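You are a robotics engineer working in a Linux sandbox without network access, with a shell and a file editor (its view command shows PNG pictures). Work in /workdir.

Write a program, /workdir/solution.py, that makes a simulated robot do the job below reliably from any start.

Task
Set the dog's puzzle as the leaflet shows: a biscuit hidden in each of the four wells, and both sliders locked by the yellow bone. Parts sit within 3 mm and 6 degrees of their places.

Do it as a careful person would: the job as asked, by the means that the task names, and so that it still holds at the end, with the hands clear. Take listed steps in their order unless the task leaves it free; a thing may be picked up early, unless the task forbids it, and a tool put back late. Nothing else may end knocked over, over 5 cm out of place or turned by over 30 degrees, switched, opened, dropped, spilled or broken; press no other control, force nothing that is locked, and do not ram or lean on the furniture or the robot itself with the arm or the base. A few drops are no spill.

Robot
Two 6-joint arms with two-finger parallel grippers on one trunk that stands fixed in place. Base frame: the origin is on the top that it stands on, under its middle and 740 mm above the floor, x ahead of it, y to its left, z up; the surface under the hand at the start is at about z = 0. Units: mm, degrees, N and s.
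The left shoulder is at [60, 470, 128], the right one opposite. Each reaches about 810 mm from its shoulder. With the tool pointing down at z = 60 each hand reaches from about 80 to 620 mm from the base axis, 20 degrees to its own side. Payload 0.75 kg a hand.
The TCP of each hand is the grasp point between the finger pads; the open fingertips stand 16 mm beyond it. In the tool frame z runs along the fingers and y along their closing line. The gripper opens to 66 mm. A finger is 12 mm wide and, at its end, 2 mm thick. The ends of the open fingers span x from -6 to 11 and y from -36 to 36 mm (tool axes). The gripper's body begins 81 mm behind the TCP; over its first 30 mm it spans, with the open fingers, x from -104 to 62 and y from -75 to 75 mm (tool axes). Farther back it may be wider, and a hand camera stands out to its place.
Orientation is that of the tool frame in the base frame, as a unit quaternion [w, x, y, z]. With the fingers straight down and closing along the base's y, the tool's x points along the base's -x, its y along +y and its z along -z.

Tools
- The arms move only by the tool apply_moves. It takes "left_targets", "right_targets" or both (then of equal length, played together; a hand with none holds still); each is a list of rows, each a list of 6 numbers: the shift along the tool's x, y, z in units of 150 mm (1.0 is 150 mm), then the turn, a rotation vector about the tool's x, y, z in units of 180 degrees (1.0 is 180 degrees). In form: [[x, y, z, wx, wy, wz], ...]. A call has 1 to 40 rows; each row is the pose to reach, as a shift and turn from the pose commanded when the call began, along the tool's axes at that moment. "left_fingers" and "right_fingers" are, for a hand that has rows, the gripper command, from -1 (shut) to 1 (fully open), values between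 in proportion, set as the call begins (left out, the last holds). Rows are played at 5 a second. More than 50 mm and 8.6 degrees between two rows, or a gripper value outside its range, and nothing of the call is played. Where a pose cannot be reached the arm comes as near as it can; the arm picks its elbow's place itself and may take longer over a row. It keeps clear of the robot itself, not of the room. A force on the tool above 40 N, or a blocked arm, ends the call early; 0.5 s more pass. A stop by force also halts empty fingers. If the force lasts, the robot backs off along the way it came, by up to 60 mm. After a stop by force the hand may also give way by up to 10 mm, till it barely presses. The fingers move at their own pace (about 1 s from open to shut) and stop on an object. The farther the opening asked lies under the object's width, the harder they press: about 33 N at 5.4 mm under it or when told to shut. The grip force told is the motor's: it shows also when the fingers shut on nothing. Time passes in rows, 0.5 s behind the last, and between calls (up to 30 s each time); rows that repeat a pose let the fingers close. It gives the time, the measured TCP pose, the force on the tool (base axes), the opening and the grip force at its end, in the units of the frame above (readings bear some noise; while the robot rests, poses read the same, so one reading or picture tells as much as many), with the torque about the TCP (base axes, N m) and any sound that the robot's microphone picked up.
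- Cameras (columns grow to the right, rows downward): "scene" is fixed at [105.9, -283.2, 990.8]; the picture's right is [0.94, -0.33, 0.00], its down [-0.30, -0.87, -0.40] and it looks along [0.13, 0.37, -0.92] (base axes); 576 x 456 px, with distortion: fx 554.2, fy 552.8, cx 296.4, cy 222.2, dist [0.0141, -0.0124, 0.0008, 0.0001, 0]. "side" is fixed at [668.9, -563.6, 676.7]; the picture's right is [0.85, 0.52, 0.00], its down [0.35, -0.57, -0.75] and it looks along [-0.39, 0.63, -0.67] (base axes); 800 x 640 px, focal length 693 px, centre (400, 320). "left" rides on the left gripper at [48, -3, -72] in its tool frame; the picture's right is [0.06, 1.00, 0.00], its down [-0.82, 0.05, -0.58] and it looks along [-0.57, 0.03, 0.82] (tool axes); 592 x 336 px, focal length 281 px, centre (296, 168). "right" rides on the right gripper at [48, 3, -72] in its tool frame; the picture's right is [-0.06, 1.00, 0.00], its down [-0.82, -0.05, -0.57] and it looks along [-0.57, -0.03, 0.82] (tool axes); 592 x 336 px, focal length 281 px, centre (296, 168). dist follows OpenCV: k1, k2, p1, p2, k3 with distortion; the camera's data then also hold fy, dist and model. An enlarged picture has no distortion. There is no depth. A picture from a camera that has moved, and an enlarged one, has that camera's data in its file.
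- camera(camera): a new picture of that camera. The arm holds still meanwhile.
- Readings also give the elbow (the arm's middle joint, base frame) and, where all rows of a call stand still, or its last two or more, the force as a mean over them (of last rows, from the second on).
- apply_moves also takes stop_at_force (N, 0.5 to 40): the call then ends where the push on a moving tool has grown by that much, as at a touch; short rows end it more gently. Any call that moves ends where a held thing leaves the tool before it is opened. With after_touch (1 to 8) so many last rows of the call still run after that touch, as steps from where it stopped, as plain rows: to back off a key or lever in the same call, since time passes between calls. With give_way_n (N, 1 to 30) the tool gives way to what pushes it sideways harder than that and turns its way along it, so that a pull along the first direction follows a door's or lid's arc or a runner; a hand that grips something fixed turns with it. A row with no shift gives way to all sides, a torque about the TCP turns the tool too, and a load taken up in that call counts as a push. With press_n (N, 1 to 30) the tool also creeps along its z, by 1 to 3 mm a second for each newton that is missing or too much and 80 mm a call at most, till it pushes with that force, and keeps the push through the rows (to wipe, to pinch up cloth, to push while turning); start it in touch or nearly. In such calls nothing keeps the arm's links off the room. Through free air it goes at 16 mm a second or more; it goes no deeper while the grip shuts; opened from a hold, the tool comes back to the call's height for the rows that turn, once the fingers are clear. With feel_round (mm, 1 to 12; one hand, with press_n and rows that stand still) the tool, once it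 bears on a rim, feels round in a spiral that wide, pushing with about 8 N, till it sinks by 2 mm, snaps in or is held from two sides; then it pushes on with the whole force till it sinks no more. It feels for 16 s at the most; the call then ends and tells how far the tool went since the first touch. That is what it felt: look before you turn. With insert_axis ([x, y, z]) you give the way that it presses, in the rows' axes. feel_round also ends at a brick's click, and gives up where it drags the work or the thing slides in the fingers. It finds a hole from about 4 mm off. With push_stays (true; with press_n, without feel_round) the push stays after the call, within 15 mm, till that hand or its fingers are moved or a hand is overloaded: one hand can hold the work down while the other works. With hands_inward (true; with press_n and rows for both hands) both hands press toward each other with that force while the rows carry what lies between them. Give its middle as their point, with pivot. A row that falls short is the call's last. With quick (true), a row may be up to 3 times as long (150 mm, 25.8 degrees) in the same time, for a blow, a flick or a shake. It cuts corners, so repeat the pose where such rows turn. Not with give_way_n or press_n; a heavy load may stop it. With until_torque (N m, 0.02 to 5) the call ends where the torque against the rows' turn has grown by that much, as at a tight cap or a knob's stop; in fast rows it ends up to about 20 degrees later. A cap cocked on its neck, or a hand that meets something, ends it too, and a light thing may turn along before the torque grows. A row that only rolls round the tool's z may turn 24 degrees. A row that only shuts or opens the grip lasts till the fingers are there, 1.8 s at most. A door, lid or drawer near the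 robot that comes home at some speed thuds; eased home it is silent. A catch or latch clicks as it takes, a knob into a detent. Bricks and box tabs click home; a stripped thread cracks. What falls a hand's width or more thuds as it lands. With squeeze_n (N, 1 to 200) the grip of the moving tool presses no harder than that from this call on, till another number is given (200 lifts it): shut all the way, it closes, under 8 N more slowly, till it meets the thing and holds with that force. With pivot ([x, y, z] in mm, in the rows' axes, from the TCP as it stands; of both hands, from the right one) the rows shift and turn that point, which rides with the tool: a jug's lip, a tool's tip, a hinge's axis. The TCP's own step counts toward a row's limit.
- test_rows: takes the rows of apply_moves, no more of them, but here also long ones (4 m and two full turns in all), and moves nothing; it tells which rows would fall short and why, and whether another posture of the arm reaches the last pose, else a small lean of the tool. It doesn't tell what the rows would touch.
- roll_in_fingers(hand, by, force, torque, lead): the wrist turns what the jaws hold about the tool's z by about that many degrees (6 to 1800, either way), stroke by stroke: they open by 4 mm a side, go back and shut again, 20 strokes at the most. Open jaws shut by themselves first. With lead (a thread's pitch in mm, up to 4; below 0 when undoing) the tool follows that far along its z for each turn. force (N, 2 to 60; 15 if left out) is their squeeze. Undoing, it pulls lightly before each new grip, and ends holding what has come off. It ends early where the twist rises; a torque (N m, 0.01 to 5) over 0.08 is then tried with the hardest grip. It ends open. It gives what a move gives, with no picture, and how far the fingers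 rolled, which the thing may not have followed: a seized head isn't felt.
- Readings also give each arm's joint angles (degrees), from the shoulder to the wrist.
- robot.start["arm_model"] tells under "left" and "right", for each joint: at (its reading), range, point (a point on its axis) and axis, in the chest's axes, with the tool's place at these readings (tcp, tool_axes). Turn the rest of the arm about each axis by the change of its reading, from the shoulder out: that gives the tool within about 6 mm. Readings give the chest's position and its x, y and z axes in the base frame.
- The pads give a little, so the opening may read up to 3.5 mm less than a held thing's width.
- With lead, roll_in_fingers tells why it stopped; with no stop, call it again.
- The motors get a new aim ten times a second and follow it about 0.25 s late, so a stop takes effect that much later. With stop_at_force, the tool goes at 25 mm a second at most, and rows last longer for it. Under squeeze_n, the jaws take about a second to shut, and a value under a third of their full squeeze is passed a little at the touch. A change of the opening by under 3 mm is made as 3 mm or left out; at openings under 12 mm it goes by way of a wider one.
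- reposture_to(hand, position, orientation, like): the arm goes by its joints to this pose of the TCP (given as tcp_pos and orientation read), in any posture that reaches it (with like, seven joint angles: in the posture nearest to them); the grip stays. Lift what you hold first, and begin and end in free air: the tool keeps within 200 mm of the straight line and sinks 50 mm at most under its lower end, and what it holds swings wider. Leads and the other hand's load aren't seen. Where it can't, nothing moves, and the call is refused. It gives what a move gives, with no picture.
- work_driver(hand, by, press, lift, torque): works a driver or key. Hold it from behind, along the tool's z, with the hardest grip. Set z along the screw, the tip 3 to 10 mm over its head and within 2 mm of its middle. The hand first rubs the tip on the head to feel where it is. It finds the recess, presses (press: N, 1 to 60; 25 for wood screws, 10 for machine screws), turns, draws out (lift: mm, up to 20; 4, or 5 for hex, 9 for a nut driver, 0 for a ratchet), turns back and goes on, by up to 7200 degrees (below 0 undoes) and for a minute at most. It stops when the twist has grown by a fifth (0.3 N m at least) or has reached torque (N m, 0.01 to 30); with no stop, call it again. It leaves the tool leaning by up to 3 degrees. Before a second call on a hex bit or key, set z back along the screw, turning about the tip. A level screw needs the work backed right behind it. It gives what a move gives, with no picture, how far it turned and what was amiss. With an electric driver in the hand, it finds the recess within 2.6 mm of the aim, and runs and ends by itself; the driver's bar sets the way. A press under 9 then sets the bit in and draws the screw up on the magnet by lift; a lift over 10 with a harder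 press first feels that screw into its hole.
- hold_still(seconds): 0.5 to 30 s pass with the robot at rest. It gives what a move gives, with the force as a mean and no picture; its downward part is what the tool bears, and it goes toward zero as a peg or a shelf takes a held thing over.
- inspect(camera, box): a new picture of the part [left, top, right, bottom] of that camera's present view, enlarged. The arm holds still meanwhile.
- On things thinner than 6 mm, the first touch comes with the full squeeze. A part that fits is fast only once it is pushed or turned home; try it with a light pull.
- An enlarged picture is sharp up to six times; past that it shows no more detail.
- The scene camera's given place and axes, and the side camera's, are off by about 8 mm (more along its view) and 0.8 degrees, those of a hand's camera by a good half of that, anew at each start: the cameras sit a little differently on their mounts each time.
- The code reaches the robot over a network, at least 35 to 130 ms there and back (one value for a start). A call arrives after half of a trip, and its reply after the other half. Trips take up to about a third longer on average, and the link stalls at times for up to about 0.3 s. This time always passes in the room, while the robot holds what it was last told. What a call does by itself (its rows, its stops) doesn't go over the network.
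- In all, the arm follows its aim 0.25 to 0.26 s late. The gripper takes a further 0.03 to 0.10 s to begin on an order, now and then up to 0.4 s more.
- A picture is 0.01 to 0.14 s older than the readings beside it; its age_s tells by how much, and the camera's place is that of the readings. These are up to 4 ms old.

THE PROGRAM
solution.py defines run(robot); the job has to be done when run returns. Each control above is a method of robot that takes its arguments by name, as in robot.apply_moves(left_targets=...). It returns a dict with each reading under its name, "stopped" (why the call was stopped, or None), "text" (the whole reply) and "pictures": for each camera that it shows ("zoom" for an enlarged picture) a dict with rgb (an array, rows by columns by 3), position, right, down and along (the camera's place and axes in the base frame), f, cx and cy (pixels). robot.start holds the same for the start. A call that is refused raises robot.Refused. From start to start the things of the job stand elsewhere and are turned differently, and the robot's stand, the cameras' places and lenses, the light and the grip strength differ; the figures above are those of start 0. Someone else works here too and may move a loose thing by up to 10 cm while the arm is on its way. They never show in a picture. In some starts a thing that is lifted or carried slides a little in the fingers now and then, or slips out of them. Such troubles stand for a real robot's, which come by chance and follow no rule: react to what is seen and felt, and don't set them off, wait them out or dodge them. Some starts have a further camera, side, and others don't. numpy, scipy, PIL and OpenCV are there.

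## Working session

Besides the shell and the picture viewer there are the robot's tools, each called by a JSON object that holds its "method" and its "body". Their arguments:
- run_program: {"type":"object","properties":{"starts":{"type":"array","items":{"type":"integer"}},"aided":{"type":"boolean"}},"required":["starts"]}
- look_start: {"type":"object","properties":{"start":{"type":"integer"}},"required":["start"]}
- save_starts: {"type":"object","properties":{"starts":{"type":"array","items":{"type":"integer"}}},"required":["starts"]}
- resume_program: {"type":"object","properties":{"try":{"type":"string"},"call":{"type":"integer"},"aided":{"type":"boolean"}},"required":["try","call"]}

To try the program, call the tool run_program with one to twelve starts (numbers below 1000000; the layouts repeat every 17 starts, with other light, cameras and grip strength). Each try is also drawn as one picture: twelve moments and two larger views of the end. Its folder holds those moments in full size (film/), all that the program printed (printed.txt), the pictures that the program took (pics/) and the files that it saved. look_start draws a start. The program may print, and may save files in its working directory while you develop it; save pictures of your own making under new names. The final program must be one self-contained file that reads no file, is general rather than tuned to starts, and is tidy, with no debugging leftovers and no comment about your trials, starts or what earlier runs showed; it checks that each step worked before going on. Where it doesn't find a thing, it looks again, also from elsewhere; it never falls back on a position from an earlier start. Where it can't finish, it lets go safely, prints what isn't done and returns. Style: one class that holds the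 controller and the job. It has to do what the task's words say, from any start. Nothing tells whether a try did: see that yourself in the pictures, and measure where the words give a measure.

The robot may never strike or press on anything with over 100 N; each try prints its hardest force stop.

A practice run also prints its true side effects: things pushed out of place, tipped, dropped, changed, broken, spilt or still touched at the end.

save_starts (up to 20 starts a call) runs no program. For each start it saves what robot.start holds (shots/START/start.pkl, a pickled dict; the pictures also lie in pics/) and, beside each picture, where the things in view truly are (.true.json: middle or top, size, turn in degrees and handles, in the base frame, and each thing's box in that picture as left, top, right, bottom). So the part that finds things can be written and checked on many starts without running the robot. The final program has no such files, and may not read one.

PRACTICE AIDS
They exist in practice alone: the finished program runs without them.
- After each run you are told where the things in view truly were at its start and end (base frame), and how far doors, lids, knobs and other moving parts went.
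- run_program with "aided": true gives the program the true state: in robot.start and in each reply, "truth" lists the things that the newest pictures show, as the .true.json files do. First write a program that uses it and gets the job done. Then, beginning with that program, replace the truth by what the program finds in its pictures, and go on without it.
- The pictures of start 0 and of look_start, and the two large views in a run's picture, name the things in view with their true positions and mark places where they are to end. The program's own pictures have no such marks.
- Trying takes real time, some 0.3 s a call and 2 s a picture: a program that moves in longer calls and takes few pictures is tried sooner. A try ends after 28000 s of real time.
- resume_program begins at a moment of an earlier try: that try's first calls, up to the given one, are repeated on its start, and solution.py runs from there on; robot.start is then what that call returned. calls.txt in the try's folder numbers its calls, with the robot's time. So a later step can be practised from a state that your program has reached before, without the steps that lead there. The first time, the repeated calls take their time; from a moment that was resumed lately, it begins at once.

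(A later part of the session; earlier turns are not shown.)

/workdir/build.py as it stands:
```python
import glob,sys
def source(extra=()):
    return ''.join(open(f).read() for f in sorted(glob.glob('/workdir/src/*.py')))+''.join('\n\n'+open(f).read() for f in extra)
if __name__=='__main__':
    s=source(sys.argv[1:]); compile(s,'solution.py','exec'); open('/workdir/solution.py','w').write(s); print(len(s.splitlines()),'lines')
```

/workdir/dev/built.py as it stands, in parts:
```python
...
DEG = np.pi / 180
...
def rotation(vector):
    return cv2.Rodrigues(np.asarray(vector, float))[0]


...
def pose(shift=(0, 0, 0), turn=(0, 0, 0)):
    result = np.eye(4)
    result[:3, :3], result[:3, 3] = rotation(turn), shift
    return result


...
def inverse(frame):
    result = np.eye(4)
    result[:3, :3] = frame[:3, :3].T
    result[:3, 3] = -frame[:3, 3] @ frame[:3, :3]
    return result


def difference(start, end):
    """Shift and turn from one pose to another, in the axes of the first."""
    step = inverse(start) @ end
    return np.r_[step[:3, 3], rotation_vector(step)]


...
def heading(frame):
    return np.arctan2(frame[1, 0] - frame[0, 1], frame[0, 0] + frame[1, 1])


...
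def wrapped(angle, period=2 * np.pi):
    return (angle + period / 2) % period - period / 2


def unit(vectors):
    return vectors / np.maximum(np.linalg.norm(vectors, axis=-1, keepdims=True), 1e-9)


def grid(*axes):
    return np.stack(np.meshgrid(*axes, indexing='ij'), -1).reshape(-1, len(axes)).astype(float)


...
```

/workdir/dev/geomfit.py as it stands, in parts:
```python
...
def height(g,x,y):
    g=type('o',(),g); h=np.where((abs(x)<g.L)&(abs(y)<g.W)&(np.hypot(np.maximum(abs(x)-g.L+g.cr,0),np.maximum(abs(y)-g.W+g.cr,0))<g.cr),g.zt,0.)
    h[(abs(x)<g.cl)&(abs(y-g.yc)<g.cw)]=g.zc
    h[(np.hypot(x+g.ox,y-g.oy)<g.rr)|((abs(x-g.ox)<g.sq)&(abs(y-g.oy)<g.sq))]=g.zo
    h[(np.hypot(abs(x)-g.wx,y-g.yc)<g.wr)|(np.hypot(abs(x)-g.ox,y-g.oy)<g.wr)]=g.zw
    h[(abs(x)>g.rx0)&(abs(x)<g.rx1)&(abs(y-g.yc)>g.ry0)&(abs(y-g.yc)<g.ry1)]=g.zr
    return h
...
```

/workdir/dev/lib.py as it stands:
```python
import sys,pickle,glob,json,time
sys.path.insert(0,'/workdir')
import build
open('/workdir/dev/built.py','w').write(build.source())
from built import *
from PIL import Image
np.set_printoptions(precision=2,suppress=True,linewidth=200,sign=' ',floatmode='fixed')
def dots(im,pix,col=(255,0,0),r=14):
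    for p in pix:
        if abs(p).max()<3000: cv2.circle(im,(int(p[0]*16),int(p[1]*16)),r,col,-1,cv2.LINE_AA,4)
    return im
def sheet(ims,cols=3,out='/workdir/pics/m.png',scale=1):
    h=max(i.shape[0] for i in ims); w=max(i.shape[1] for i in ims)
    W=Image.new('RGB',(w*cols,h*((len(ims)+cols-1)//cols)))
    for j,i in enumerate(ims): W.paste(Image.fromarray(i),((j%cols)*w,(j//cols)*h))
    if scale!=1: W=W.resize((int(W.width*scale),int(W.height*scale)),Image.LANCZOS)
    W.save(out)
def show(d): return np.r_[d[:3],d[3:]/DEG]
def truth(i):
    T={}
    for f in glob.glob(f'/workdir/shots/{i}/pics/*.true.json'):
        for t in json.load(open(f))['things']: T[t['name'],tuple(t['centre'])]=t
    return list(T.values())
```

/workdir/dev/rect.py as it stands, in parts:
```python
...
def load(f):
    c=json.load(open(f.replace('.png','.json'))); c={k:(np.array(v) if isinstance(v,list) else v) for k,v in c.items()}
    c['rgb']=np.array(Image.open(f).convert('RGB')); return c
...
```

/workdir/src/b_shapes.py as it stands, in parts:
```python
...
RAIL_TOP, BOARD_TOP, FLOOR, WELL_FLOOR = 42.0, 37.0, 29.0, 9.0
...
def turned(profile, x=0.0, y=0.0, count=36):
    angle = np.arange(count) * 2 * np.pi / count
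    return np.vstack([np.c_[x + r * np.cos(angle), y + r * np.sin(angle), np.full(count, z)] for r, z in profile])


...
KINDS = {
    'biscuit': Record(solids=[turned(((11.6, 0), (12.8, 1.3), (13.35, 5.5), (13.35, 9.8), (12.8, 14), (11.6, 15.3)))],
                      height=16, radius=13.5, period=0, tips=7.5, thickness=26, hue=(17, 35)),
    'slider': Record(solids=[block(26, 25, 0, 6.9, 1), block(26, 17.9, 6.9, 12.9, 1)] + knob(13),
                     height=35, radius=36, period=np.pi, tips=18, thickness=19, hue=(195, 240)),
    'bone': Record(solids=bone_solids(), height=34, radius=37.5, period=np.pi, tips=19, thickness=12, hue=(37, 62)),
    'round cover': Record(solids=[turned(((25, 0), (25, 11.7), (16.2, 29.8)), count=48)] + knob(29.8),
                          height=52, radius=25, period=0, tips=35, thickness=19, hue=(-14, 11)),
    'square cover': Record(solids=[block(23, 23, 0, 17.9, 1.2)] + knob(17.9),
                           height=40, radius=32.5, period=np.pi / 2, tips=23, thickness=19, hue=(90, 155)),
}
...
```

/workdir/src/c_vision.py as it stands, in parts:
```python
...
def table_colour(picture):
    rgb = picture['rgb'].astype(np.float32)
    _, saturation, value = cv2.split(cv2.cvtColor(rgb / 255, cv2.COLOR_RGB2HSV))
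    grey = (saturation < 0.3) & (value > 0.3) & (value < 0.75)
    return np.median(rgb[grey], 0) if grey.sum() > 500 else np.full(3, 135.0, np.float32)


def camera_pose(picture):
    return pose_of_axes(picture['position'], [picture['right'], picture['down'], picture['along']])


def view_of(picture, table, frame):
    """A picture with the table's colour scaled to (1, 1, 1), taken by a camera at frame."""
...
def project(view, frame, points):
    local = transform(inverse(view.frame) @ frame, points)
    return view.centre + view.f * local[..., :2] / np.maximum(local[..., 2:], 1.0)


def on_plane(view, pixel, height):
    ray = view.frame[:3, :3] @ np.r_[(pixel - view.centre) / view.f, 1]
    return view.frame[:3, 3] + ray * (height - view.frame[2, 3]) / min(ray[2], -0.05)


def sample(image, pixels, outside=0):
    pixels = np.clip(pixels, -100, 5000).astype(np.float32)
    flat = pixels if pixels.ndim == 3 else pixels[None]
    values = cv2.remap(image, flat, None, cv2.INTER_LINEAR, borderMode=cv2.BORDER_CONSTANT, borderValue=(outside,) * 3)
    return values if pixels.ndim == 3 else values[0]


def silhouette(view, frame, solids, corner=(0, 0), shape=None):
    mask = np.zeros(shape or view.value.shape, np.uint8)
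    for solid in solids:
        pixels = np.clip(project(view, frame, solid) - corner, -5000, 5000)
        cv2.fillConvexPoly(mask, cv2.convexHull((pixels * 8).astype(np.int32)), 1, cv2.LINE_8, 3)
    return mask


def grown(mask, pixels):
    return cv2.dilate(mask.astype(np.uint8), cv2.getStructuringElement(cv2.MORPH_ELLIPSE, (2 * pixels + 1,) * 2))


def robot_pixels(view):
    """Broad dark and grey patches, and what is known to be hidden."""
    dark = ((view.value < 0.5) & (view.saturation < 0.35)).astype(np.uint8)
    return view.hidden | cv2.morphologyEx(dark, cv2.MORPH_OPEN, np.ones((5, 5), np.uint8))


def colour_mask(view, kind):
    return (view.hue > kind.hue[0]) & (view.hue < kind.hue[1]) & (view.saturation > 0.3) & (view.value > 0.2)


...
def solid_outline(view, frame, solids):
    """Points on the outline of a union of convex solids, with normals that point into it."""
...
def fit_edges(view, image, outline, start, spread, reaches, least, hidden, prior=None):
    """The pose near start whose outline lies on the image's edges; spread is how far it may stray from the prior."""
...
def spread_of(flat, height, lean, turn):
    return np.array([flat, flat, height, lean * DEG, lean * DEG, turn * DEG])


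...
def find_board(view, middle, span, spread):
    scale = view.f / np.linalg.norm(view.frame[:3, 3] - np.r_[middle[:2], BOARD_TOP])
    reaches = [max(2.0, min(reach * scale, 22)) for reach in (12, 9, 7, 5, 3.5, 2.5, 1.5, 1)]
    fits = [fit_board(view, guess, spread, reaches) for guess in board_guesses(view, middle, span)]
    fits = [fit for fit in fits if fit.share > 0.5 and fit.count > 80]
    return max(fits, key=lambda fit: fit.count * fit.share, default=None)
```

View /workdir/pics/m.png

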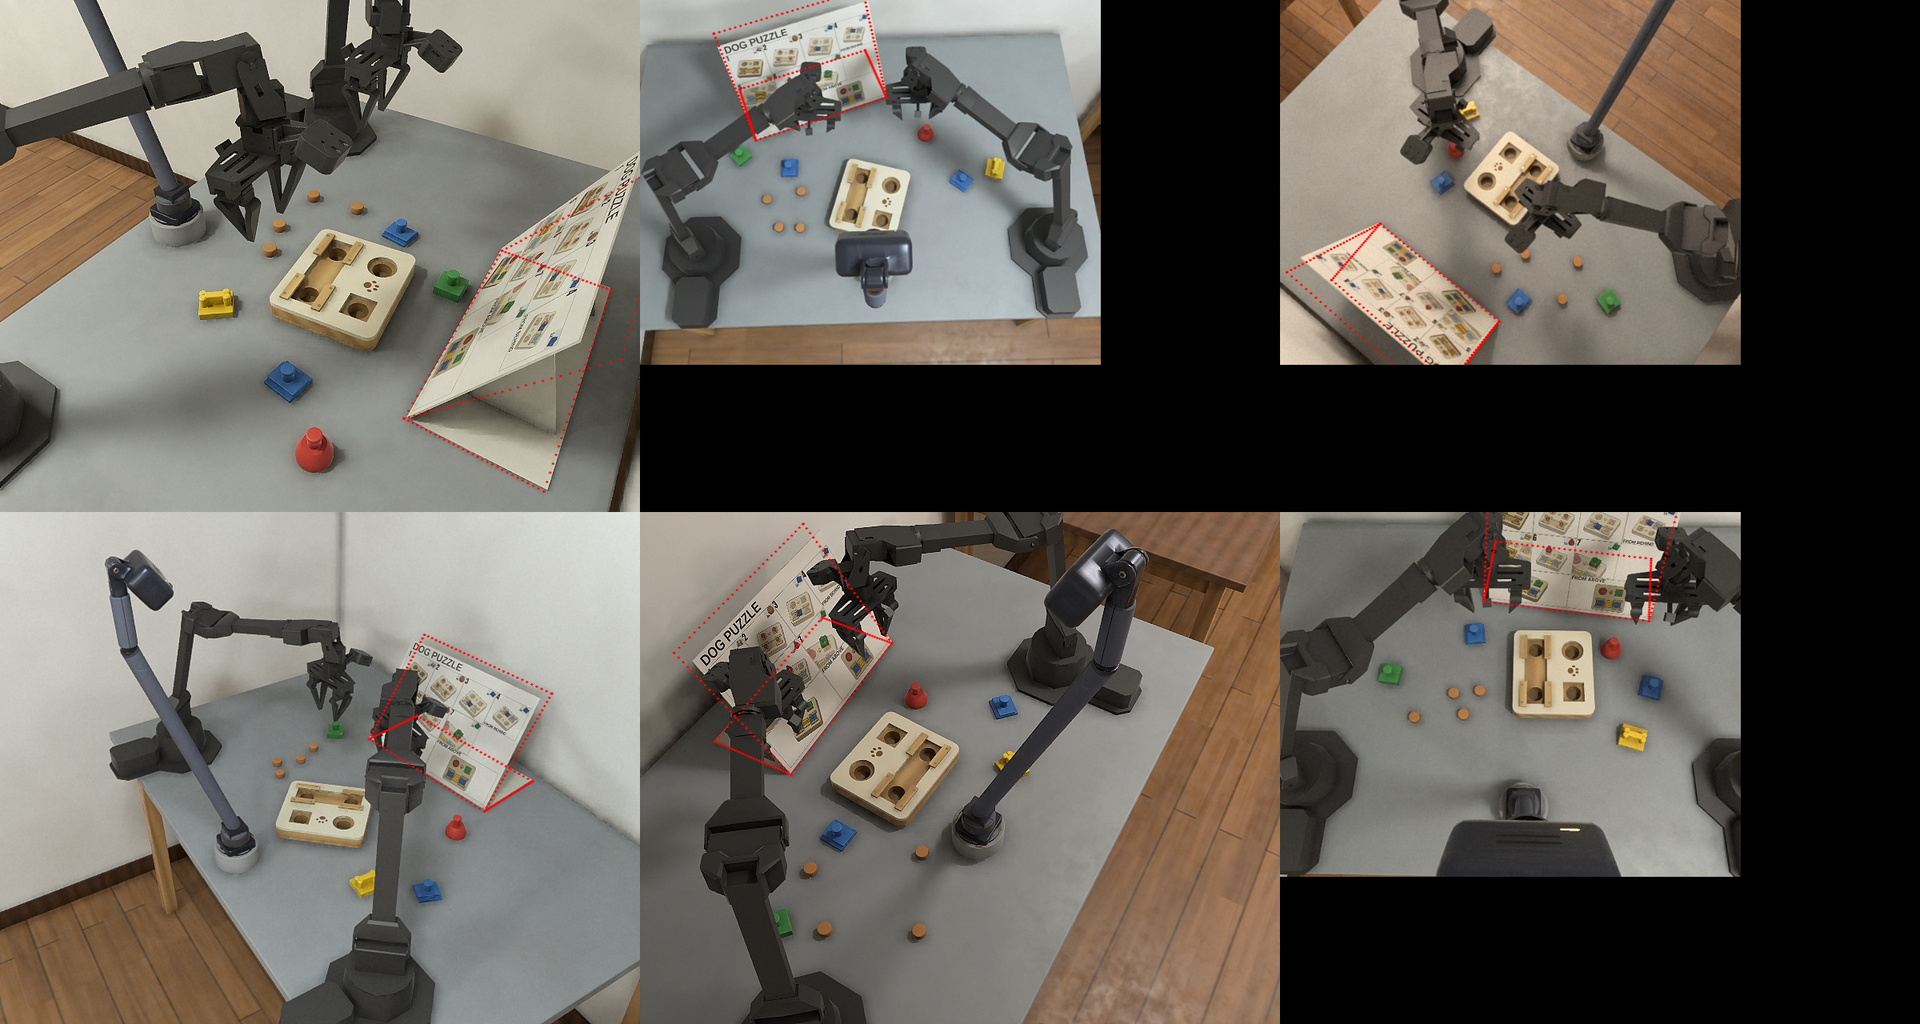

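```bash
cd /workdir && cat >> src/b_shapes.py <<'E'

# The leaflet's frame lies in the middle of its lower edge, with y pointing to its back.
LEAFLET_HALF, LEAFLET_DEPTH, LEAFLET_TOP = 210.0, 193.0, np.array([0.0, 132.0, 265.0])
LEAFLET_SOLID = np.array([X * s * LEAFLET_HALF + corner for s in (1, -1)
                          for corner in (0 * Y, LEAFLET_TOP, Y * LEAFLET_DEPTH)])
BOARD_SOLID = np.vstack([turned(((16.5, 0), (16.5, BOARD_TOP)), x, y, 16) for x, y in grid((88.5, -88.5), (75.5, -75.5))])
E
cat >> src/c_vision.py <<'E'


# ---------------------------------------------------------------- the leaflet

def find_leaflet(view):
    """The leaflet's pose and how well it shows: paper within its face, bare table along its lower edges."""
    plain, blind = view.saturation < 0.25, robot_pixels(view) > 0
    ground = cv2.blur(np.where(plain & ~blind, np.minimum(view.value, 1.6), 0), (3, 3))
    weight = cv2.blur((plain & ~blind).astype(np.float32), (3, 3))
    light = np.where(weight > 0.9, ground, np.nan).astype(np.float32)
    foot = X * np.linspace(-0.95, 0.95, 14)[:, None] * LEAFLET_HALF
    flank = LEAFLET_TOP * np.linspace(0.05, 0.7, 6)[:, None]
    rim = np.vstack([foot, flank + X * LEAFLET_HALF, flank - X * LEAFLET_HALF])
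    inward = np.vstack([np.tile(unit(LEAFLET_TOP), (14, 1)), np.tile(-X, (6, 1)), np.tile(X, (6, 1))])

    def best_of(places, yaws, gap):
        best = (-np.inf, None, None)
        for yaw in yaws:
            facing = places[places @ rotation(Z * yaw)[:2, 1] > 0.5 * np.linalg.norm(places, axis=1)]
            if len(facing):
                spots = np.c_[facing, np.zeros(len(facing))][:, None]
                inner, outer = (sample(light, project(view, pose(), spots + (rim + s * gap * inward) @ rotation(-Z * yaw)),
                                       np.nan) for s in (1, -1))
                scores = np.nansum(np.clip((inner - outer) / 0.25, -1, 1) * (inner > 0.95), axis=1) / len(rim)
                best = max(best, (scores.max(), yaw, facing[scores.argmax()]), key=lambda item: item[0])
        return best

    _, yaw, place = best_of(grid(np.arange(-400, 750, 12), np.arange(-450, 450, 12)), np.arange(0, 360, 5) * DEG, 14)
    score, yaw, place = best_of(place + grid(*[np.arange(-24, 25, 3)] * 2), yaw + np.arange(-5, 6) * DEG, 6)
    return Record(pose=pose((*place, 0), Z * yaw), score=score)


# ---------------------------------------------------------------- the loose parts

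def colour_contrast(view, kind):
    return (view.rgb @ np.array(kind.tint, np.float32)) / (0.35 + 0.65 * view.rgb.mean(2))


def overlap(view, frame, kind, mask, hidden):
    """How well a part at frame accounts for the pixels of its colour, and what share of it is in sight."""
    pixels = project(view, frame, np.vstack(kind.solids))
    low, high = np.floor(pixels.min(0)).astype(int) - 4, np.ceil(pixels.max(0)).astype(int) + 5
    if (high - low).max() > 1500:
        return 0.0, 0.0
    window = np.dstack(np.meshgrid(np.arange(low[0], high[0]), np.arange(low[1], high[1])))
    shape = silhouette(view, frame, kind.solids, low, window.shape[:2]) > 0
    free, coloured = sample(hidden, window, 1) == 0, sample(mask, window) > 0
    either = ((shape | coloured) & free).sum()
    return (shape & coloured & free).sum() / max(either, 1), (shape & free).sum() / max(shape.sum(), 1)


def fit_part(view, kind, start, spread, reach, prior=None):
    hidden = robot_pixels(view)
    scale = view.f / np.linalg.norm(view.frame[:3, 3] - start[:3, 3])
    reaches = [max(2.0, min(reach * scale * share, 20)) for share in (1, 0.7, 0.5, 0.3, 0.1, 0)]
    fit = fit_edges(view, colour_contrast(view, kind), lambda frame: solid_outline(view, frame, kind.solids),
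                    start, spread, reaches, 0.03, grown(hidden, 3), prior)
    fit.match, fit.seen = overlap(view, fit.pose, kind, colour_mask(view, kind).astype(np.uint8), grown(hidden, 2))
    return fit


def find_parts(view, kind, floor, sureness):
    """Fits of all parts of one kind that stand upright at height floor; sureness is the spread of that height."""
    hidden = robot_pixels(view)
    mask = cv2.morphologyEx((colour_mask(view, kind) & (hidden == 0)).astype(np.uint8), cv2.MORPH_OPEN, np.ones((3, 3)))
    count, labels, stats, centres = cv2.connectedComponentsWithStats(mask)
    fits = []
    for label in range(1, count):
        place = on_plane(view, centres[label], floor + 0.4 * kind.height)
        scale = view.f / np.linalg.norm(view.frame[:3, 3] - place)
        size = stats[label, cv2.CC_STAT_AREA] / (np.pi * (kind.radius * scale) ** 2)
        if not 0.25 < size < 4 or stats[label, cv2.CC_STAT_AREA] < 25:
            continue
        blob, turns = (labels == label).astype(np.uint8), np.arange(0, kind.period or 0.1, 15 * DEG)
        starts = [pose((*place[:2], floor), Z * yaw) for yaw in turns]
        for step in (8, 4):
            starts = sorted(starts, key=lambda frame: -overlap(view, frame, kind, blob, hidden)[0])[:4]
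            starts = [pose((*shift, 0)) @ frame for frame in starts for shift in grid(*[(-step, 0, step)] * 2)]
        starts = sorted(starts, key=lambda frame: -overlap(view, frame, kind, blob, hidden)[0])
        other = next((frame for frame in starts if abs(wrapped(heading(frame) - heading(starts[0]), np.pi)) > 0.6), None)
        spread = spread_of(30, sureness, 0.3, 30 if kind.period else 0.1)
        fit = max((fit_part(view, kind, frame, spread, 6) for frame in (starts[0], other) if frame is not None),
                  key=lambda fit: fit.match + fit.share)
        if fit.match > 0.72 and fit.share > 0.65 and fit.seen > 0.45:
            fits.append(fit)
    return fits
E
python3 - <<'E'
s=open('src/b_shapes.py').read()
s=s.replace("hue=(17, 35))","hue=(17, 35),\n                      tint=(1, 0, -1), count=4)").replace("hue=(195, 240))","hue=(195, 240),\n                     tint=(-1, 0, 1), count=2)").replace("hue=(37, 62))","hue=(37, 62),\n                   tint=(0, 1, -1), count=1)").replace("hue=(-14, 11))","hue=(-14, 11),\n                          tint=(1, -1, 0), count=1)").replace("hue=(90, 155))","hue=(90, 155),\n                           tint=(-1, 1, 0), count=1)")
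open('src/b_shapes.py','w').write(s)
E
cat > dev/t_survey.py <<'E'
from lib import *
NAME={'dog biscuit':'biscuit','blue slider':'slider','yellow bone block':'bone','red round cover':'round cover','green square cover':'square cover'}
ims=[]
for i in range(17):
  s=pickle.load(open(f'shots/{i}/start.pkl','rb')); T=truth(i)
  for c in sys.argv[1:]:
    p=s['pictures'][c]; v=view_of(p,table_colour(p),camera_pose(p)); im=p['rgb'].copy(); t0=time.time()
    b=[t for t in T if 'board' in t['name']][0]; B=pose((*b['centre'][:2],0),Z*b['yaw']*DEG)
    f=find_board(v,np.array([280,0.]),400,spread_of(30,15,1,5)); t1=time.time()
    if f: v.frame=B@inverse(f.pose)@v.frame; print(i,c,show(difference(B,f.pose)),round(f.share,2),f.count,end=' ')
    else: print(i,c,'no board',end=' ')
    L=find_leaflet(v); t2=time.time(); l=[t for t in T if t['name']=='leaflet']
    print('leaflet',round(float(L.score),2),show(difference(pose((*l[0]['centre'][:2],0),Z*l[0]['yaw']*DEG)@pose(-Y*96.5),L.pose))[[0,1,5]] if l else L.pose[:2,3])
    C=LEAFLET_SOLID[[0,1,4,3,0]]; dots(im,project(v,L.pose,np.vstack([np.linspace(a,b,30) for a,b in zip(C,C[1:])])))
    v.hidden=grown(silhouette(v,B,[BOARD_SOLID])|silhouette(v,L.pose,[LEAFLET_SOLID]),1); o=''
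    for n,k in KINDS.items():
        for f in find_parts(v,k,0,4):
            dots(im,solid_outline(v,f.pose,k.solids)[1],(255,255,255),8)
            t=min([t for t in T if NAME.get(t['name'])==n],key=lambda t:np.linalg.norm(f.pose[:2,3]-t['centre'][:2]))
            o+=' %s %.0fmm %.0f° %.2f/%.2f;'%(n[:2],np.linalg.norm(f.pose[:2,3]-t['centre'][:2]),wrapped(heading(f.pose)-t['yaw']*DEG,k.period or .001)/DEG,f.match,f.share)
    print('   ',o,'t %.1f %.1f %.1f'%(t1-t0,t2-t1,time.time()-t2)); ims.append(im)
sheet(ims[:9]); sheet(ims[9:],out='pics/m2.png')
E
python3 dev/t_survey.py scene
```

```text
0 scene [ 11.03  13.69 -10.12   0.29  -0.88  -1.06] 0.81 553 leaflet 0.77 [ 4.00  2.50  1.00]
     bi 2mm 0° 0.85/1.00; bi 1mm -0° 0.86/1.00; bi 2mm -0° 0.85/1.00; bi 2mm 0° 0.91/1.00; sl 3mm -0° 0.95/1.00; bo 2mm -0° 0.97/1.00; ro 4mm -0° 0.93/0.76; sq 3mm 1° 0.87/1.00; t 0.6 0.4 0.2
1 scene [-9.42 -4.31  3.40 -0.43 -0.01 -0.07] 0.92 665 leaflet 0.81 [-88.00  48.00]
     bi 2mm -0° 0.83/1.00; bi 2mm -0° 0.87/1.00; bi 0mm 0° 0.88/1.00; bi 1mm -0° 0.87/1.00; sl 3mm -0° 0.92/1.00; bo 2mm 0° 0.94/1.00; ro 3mm -0° 0.92/0.79; sq 1mm 1° 0.83/1.00; t 0.6 0.3 0.3
2 scene [12.02 12.02 -4.51 -0.28 -0.07 -0.13] 0.82 428 leaflet 0.85 [-76.00  87.00]
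     bi 5mm -0° 0.84/1.00; bi 3mm 0° 0.84/1.00; bi 3mm -0° 0.84/1.00; bi 2mm -0° 0.86/1.00; sl 3mm -1° 0.96/1.00; sl 1mm -1° 0.95/1.00; bo 2mm -1° 0.95/1.00; ro 3mm -0° 0.90/0.84; sq 3mm -1° 0.85/1.00; t 0.5 0.3 0.3
3 scene [ 4.24  1.60 -3.07  0.32 -0.95  0.48] 0.94 751 leaflet 0.65 [ 0.01  1.31  1.00]
     bi 2mm 0° 0.77/1.00; bi 1mm -0° 0.79/1.00; bi 1mm -0° 0.85/1.00; bi 2mm -0° 0.82/1.00; sl 1mm -1° 0.92/1.00; sl 1mm 0° 0.93/1.00; bo 2mm -1° 0.95/0.98; ro 2mm -0° 0.90/0.91; sq 2mm -0° 0.89/1.00; t 0.6 0.3 0.3
4 scene [-12.89  -3.64 -14.75  -0.70   0.53   0.42] 0.9 709 leaflet 0.95 [ 2.00  1.50 -0.00]
     bi 1mm -0° 0.92/1.00; bi 0mm 0° 0.87/1.00; bi 1mm -0° 0.91/1.00; bi 1mm -0° 0.95/1.00; sl 1mm -1° 0.88/0.93; sl 1mm 0° 0.94/0.97; bo 2mm -0° 0.76/0.81; ro 3mm 0° 0.88/0.90; sq 0mm -0° 0.84/1.00; t 0.6 0.4 0.3
5 scene [14.76 -8.91 -4.65 -0.51 -0.29 -0.06] 0.77 523 leaflet 1.0 [-5.44  0.32  0.00]
     bi 1mm -0° 0.92/1.00; bi 2mm -0° 0.89/1.00; bi 1mm 0° 0.89/1.00; bi 1mm -0° 0.91/1.00; sl 0mm -1° 0.92/1.00; bo 1mm -1° 0.95/1.00; ro 2mm 0° 0.92/0.87; sq 2mm -0° 0.87/1.00; t 0.6 0.3 0.3
6 scene [-17.84  15.10  -2.56  -0.12  -0.13   0.31] 0.93 736 leaflet 0.88 [ 3.96  1.39  0.00]
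     bi 2mm -0° 0.87/1.00; bi 1mm 0° 0.87/1.00; bi 2mm -0° 0.88/1.00; bi 1mm -0° 0.91/1.00; sl 1mm -1° 0.95/1.00; sl 3mm -0° 0.90/1.00; bo 1mm -0° 0.94/1.00; sq 1mm -1° 0.83/1.00; t 0.6 0.4 0.3
7 scene [ -1.90   9.31 -10.72   0.24  -0.24   0.41] 0.92 730 leaflet 0.54 [ 7.24  4.70 -2.00]
     bi 2mm 0° 0.91/1.00; bi 2mm -0° 0.89/1.00; bi 2mm 0° 0.90/1.00; bi 2mm 0° 0.90/1.00; sl 2mm 0° 0.95/1.00; sl 2mm 0° 0.91/1.00; bo 2mm -1° 0.95/1.00; ro 3mm 0° 0.95/0.93; sq 2mm -1° 0.87/1.00; t 0.6 0.3 0.3
8 scene [ 21.44  -9.25 -11.96  -0.68  -0.00  -0.09] 0.97 791 leaflet 0.81 [ 2.37  4.33 -1.00]
     bi 3mm -0° 0.77/1.00; bi 2mm 0° 0.78/1.00; bi 3mm 0° 0.81/1.00; bi 3mm 0° 0.77/1.00; sl 2mm 87° 0.85/0.90; bo 1mm -1° 0.94/0.98; t 0.6 0.3 0.2
9 scene [-4.99  9.69 -5.22  0.01 -0.40 -0.12] 0.7 369 leaflet 1.0 [ 0.06  1.67 -0.00]
     bi 1mm -0° 0.87/1.00; bi 2mm -0° 0.94/1.00; bi 1mm 0° 0.89/1.00; bi 2mm -0° 0.84/1.00; sl 3mm -88° 0.97/1.00; sl 2mm 0° 0.94/1.00; bo 2mm 0° 0.96/1.00; sq 2mm 2° 0.83/0.97; t 0.6 0.4 0.2
10 scene [-5.73  6.49 -5.04  0.04  0.12 -0.32] 0.97 761 leaflet 0.77 [ 0.36  1.24 -1.00]
     bi 1mm 0° 0.90/1.00; bi 1mm -0° 0.91/1.00; bi 1mm -0° 0.92/1.00; bi 1mm 0° 0.91/1.00; sl 0mm -0° 0.96/1.00; sl 3mm 0° 0.93/1.00; bo 2mm 0° 0.95/1.00; ro 3mm -0° 0.94/0.98; sq 1mm 0° 0.89/1.00; t 0.6 0.3 0.3
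11 scene [ 15.51 -14.45 -16.94  -0.83  -0.78   0.38] 0.98 792 leaflet 0.52 [394.16 242.07  -2.00]
     bi 4mm -0° 0.88/1.00; bi 3mm -0° 0.87/1.00; bi 3mm -0° 0.82/1.00; bi 3mm 0° 0.87/1.00; sl 1mm 1° 0.95/1.00; bo 1mm -1° 0.95/1.00; ro 2mm -0° 0.91/0.81; sq 3mm -0° 0.85/1.00; t 0.6 0.3 0.2
12 scene [ 4.38 25.29 -2.13  0.14 -0.51 -0.21] 0.96 781 leaflet 0.85 [ 3.78  4.31 -0.00]
     bi 0mm -0° 0.82/1.00; bi 1mm 0° 0.85/1.00; bi 1mm -0° 0.86/1.00; bi 1mm 0° 0.83/1.00; sl 1mm -0° 0.93/0.97; sl 4mm 0° 0.92/1.00; bo 2mm 0° 0.95/1.00; ro 3mm 0° 0.95/0.86; t 0.6 0.4 0.3
13 scene [ 6.92 -0.58  5.01  0.21 -0.21 -0.78] 0.96 762 leaflet 0.86 [ 6.78  4.21  1.00]
     bi 0mm 0° 0.88/1.00; bi 1mm 0° 0.86/1.00; bi 2mm 0° 0.88/1.00; bi 1mm -0° 0.90/1.00; sl 3mm 0° 0.95/1.00; bo 2mm 0° 0.95/1.00; ro 3mm -0° 0.92/0.84; sq 2mm -1° 0.85/1.00; t 0.6 0.3 0.3
14 scene [-18.36  17.50   0.87   0.08   0.65  -0.38] 0.86 572 leaflet 0.92 [-88.00  42.00]
     bi 2mm 0° 0.88/1.00; bi 2mm 0° 0.87/1.00; bi 1mm 0° 0.81/1.00; bi 2mm 0° 0.83/1.00; sl 1mm -0° 0.93/1.00; sl 2mm 0° 0.95/1.00; bo 3mm -0° 0.95/1.00; sq 1mm -0° 0.82/1.00; t 0.6 0.3 0.2
15 scene [ 8.78  1.62 -2.11  0.37  0.18 -0.93] 0.95 731 leaflet 0.29 [-70.00 168.00]
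     bi 1mm 0° 0.85/1.00; bi 1mm 0° 0.86/1.00; bi 1mm -0° 0.83/1.00; bi 1mm 0° 0.88/1.00; sl 1mm -1° 0.96/0.98; sl 2mm -0° 0.94/1.00; bo 2mm 0° 0.91/1.00; ro 3mm -0° 0.89/1.00; sq 1mm -2° 0.82/1.00; t 0.6 0.3 0.3
16 scene [ 1.70 -6.00 -4.14  0.26 -0.35  0.20] 0.92 720 leaflet 0.51 [-337.00 -258.00]
     bi 4mm 0° 0.86/1.00; bi 2mm -0° 0.88/1.00; sl 2mm -0° 0.88/0.96; sl 3mm -0° 0.94/1.00; bo 3mm -0° 0.95/1.00; sq 5mm 1° 0.84/1.00; t 0.6 0.4 0.2
```

View /workdir/pics/m2.png

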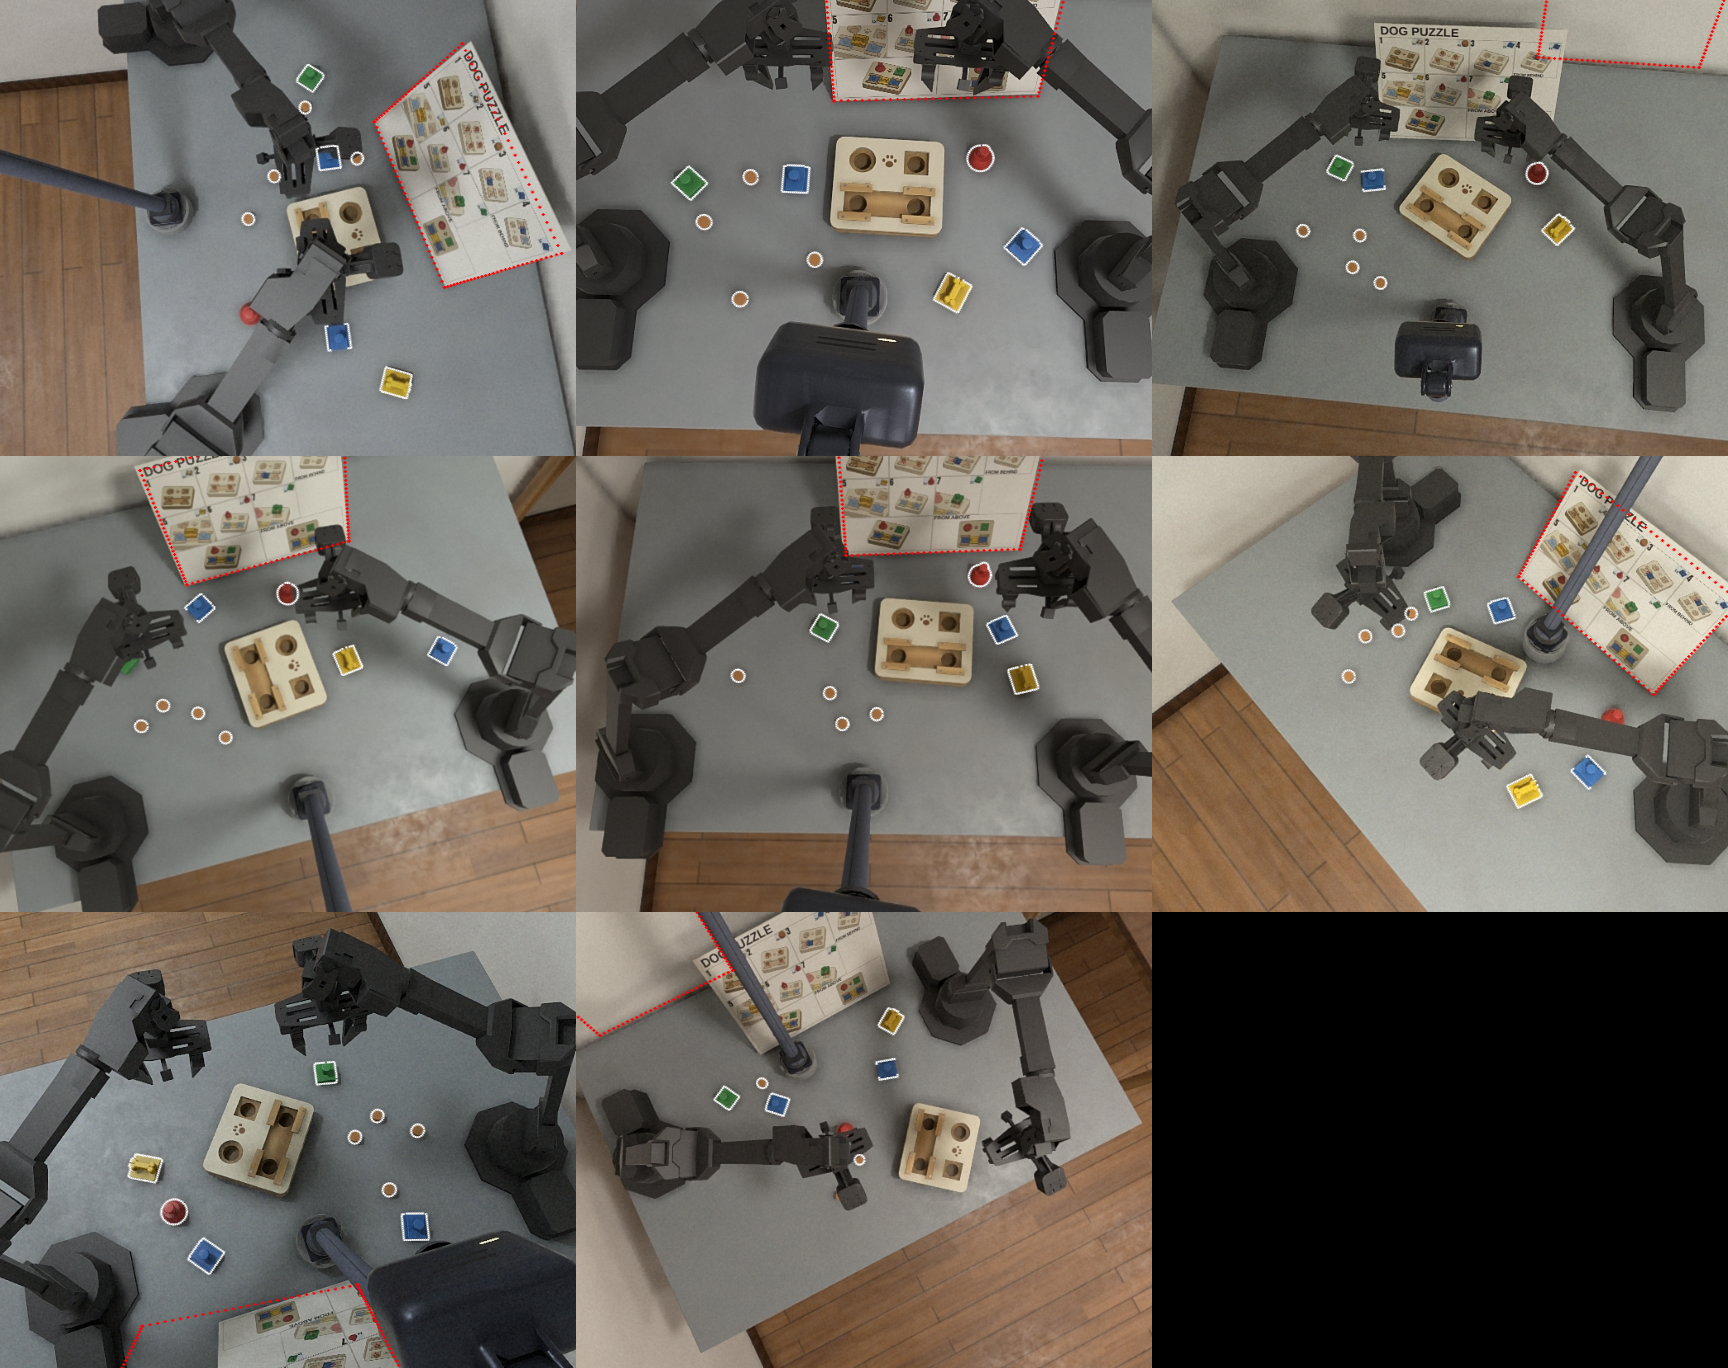

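```bash
cd /workdir && python3 - <<'E'
s=open('src/c_vision.py').read()
a=s.index("def find_leaflet"); b=s.index("# ---------------------------------------------------------------- the loose parts")
new='''def find_leaflet(view):
    """The leaflet's pose and how well it shows: print on its face, paper against the table along its lower edges."""
    free = grown(robot_pixels(view), 3) == 0
    paper = np.minimum(view.value, 1.5) + 2.5 * (1 - view.rgb[..., 2] / np.maximum(view.rgb[..., 0], 0.05))
    paper = cv2.blur(np.where(free & (view.saturation < 0.25), paper, -100).astype(np.float32), (3, 3))
    paper[paper < 0] = np.nan
    ink = (abs(view.value - cv2.GaussianBlur(view.value, (0, 0), 2)) > 0.05) & free
    ink = np.where(free, np.clip(cv2.blur(ink.astype(np.float32), (21, 21)) * 25 - 1, -1, 1), 0).astype(np.float32)
    foot = X * np.linspace(-0.95, 0.95, 14)[:, None] * LEAFLET_HALF
    flank = LEAFLET_TOP * np.linspace(0.05, 0.7, 6)[:, None]
    rim = np.vstack([foot, flank + X * LEAFLET_HALF, flank - X * LEAFLET_HALF])
    inward = np.vstack([np.tile(unit(LEAFLET_TOP), (14, 1)), np.tile(-X, (6, 1)), np.tile(X, (6, 1))])
    face = grid((-0.75, -0.25, 0.25, 0.75), (0.15, 0.45, 0.75)) @ np.array([X * LEAFLET_HALF, LEAFLET_TOP])

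    def best_of(places, yaws, gap):
        best = (-np.inf, 0.0, places[0])
        for yaw in yaws:
            facing = places[places @ rotation(Z * yaw)[:2, 1] > 0.5 * np.linalg.norm(places, axis=1)]
            if len(facing):
                spots, turn = np.c_[facing, np.zeros(len(facing))][:, None], rotation(-Z * yaw)
                inner, outer = (sample(paper, project(view, pose(), spots + (rim + s * gap * inward) @ turn), np.nan)
                                for s in (1, -1))
                scores = np.nansum(np.clip((inner - outer) / 0.2, -1, 1), axis=1) / len(rim)
                scores += 0.4 * sample(ink, project(view, pose(), spots + face @ turn)).mean(1)
                best = max(best, (scores.max(), yaw, facing[scores.argmax()]), key=lambda item: item[0])
        return best

    _, yaw, place = best_of(grid(np.arange(-400, 750, 12), np.arange(-450, 450, 12)), np.arange(0, 360, 5) * DEG, 14)
    score, yaw, place = best_of(place + grid(*[np.arange(-24, 25, 3)] * 2), yaw + np.arange(-5, 6) * DEG, 7)
    return Record(pose=pose((*place, 0), Z * yaw), score=score)


'''
open('src/c_vision.py','w').write(s[:a]+new+s[b:])
s=open('src/b_shapes.py').read()
s=s.replace("np.array([0.0, 132.0, 265.0])","np.array([0.0, 148.0, 263.0])")
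open('src/b_shapes.py','w').write(s)
E
python3 dev/t_survey.py side | grep leaflet | cut -d']' -f2-;  python3 dev/t_survey.py scene | grep leaflet| cut -d']' -f2-
```

```text
 0.97 776 leaflet 1.26 [ 1.00 -0.50  1.00]
 0.97 783 leaflet 0.78 [-85.00  39.00]
 0.97 767 leaflet 0.71 [-64.00  90.00]
 0.98 785 leaflet 0.79 [ 1.96  6.98  1.00]
 0.96 767 leaflet 0.52 [ 11.00 127.50 -20.00]
 0.91 709 leaflet 0.72 [ 1.76  8.40 -3.00]
 0.98 774 leaflet 1.02 [-1.69 -2.22  0.00]
 0.93 393 leaflet 1.34 [-0.96 -2.35 -1.00]
 0.57 421 leaflet 1.09 [ 3.09  1.42 -1.00]
 0.92 450 leaflet 1.18 [ 2.97  0.94  1.00]
 0.96 770 leaflet 0.88 [ 6.13 -2.17 -0.00]
 0.89 705 leaflet 0.61 [104.39  43.96 -38.00]
 0.77 427 leaflet 0.95 [-5.31  1.63 -1.00]
 0.95 549 leaflet 1.22 [ 0.58 -1.58 -0.00]
 0.96 777 leaflet 1.05 [-85.00  39.00]
 0.98 765 leaflet 0.85 [-97.00  33.00]
 0.98 776 leaflet 0.5 [ 581.00  132.00]
 0.81 553 leaflet 1.08 [ 7.00  2.50  2.00]
 0.92 665 leaflet 1.17 [-91.00  45.00]
 0.82 428 leaflet 1.19 [-82.00  87.00]
 0.94 751 leaflet 0.74 [ 2.62 73.39 -8.00]
 0.9 709 leaflet 1.34 [ 2.00 -1.50  1.00]
 0.77 523 leaflet 1.34 [ 0.09 -3.48  0.00]
 0.93 736 leaflet 1.35 [-4.67 -2.53 -1.00]
 0.92 730 leaflet 0.87 [ 10.59   2.09   1.00]
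 0.97 791 leaflet 1.15 [ 5.28  5.06  1.00]
 0.7 369 leaflet 1.33 [-7.21 -2.70 -0.00]
 0.97 761 leaflet 0.94 [-2.85 -1.54 -0.00]
 0.98 792 leaflet 0.8 [10.88 93.93 -2.00]
 0.96 781 leaflet 1.14 [ 6.57 -1.79  1.00]
 0.96 762 leaflet 1.03 [-2.32  1.52 -1.00]
 0.86 572 leaflet 1.31 [-85.00  42.00]
 0.95 731 leaflet 0.7 [-82.00  18.00]
 0.92 720 leaflet 1.24 [-79.00 117.00]
```

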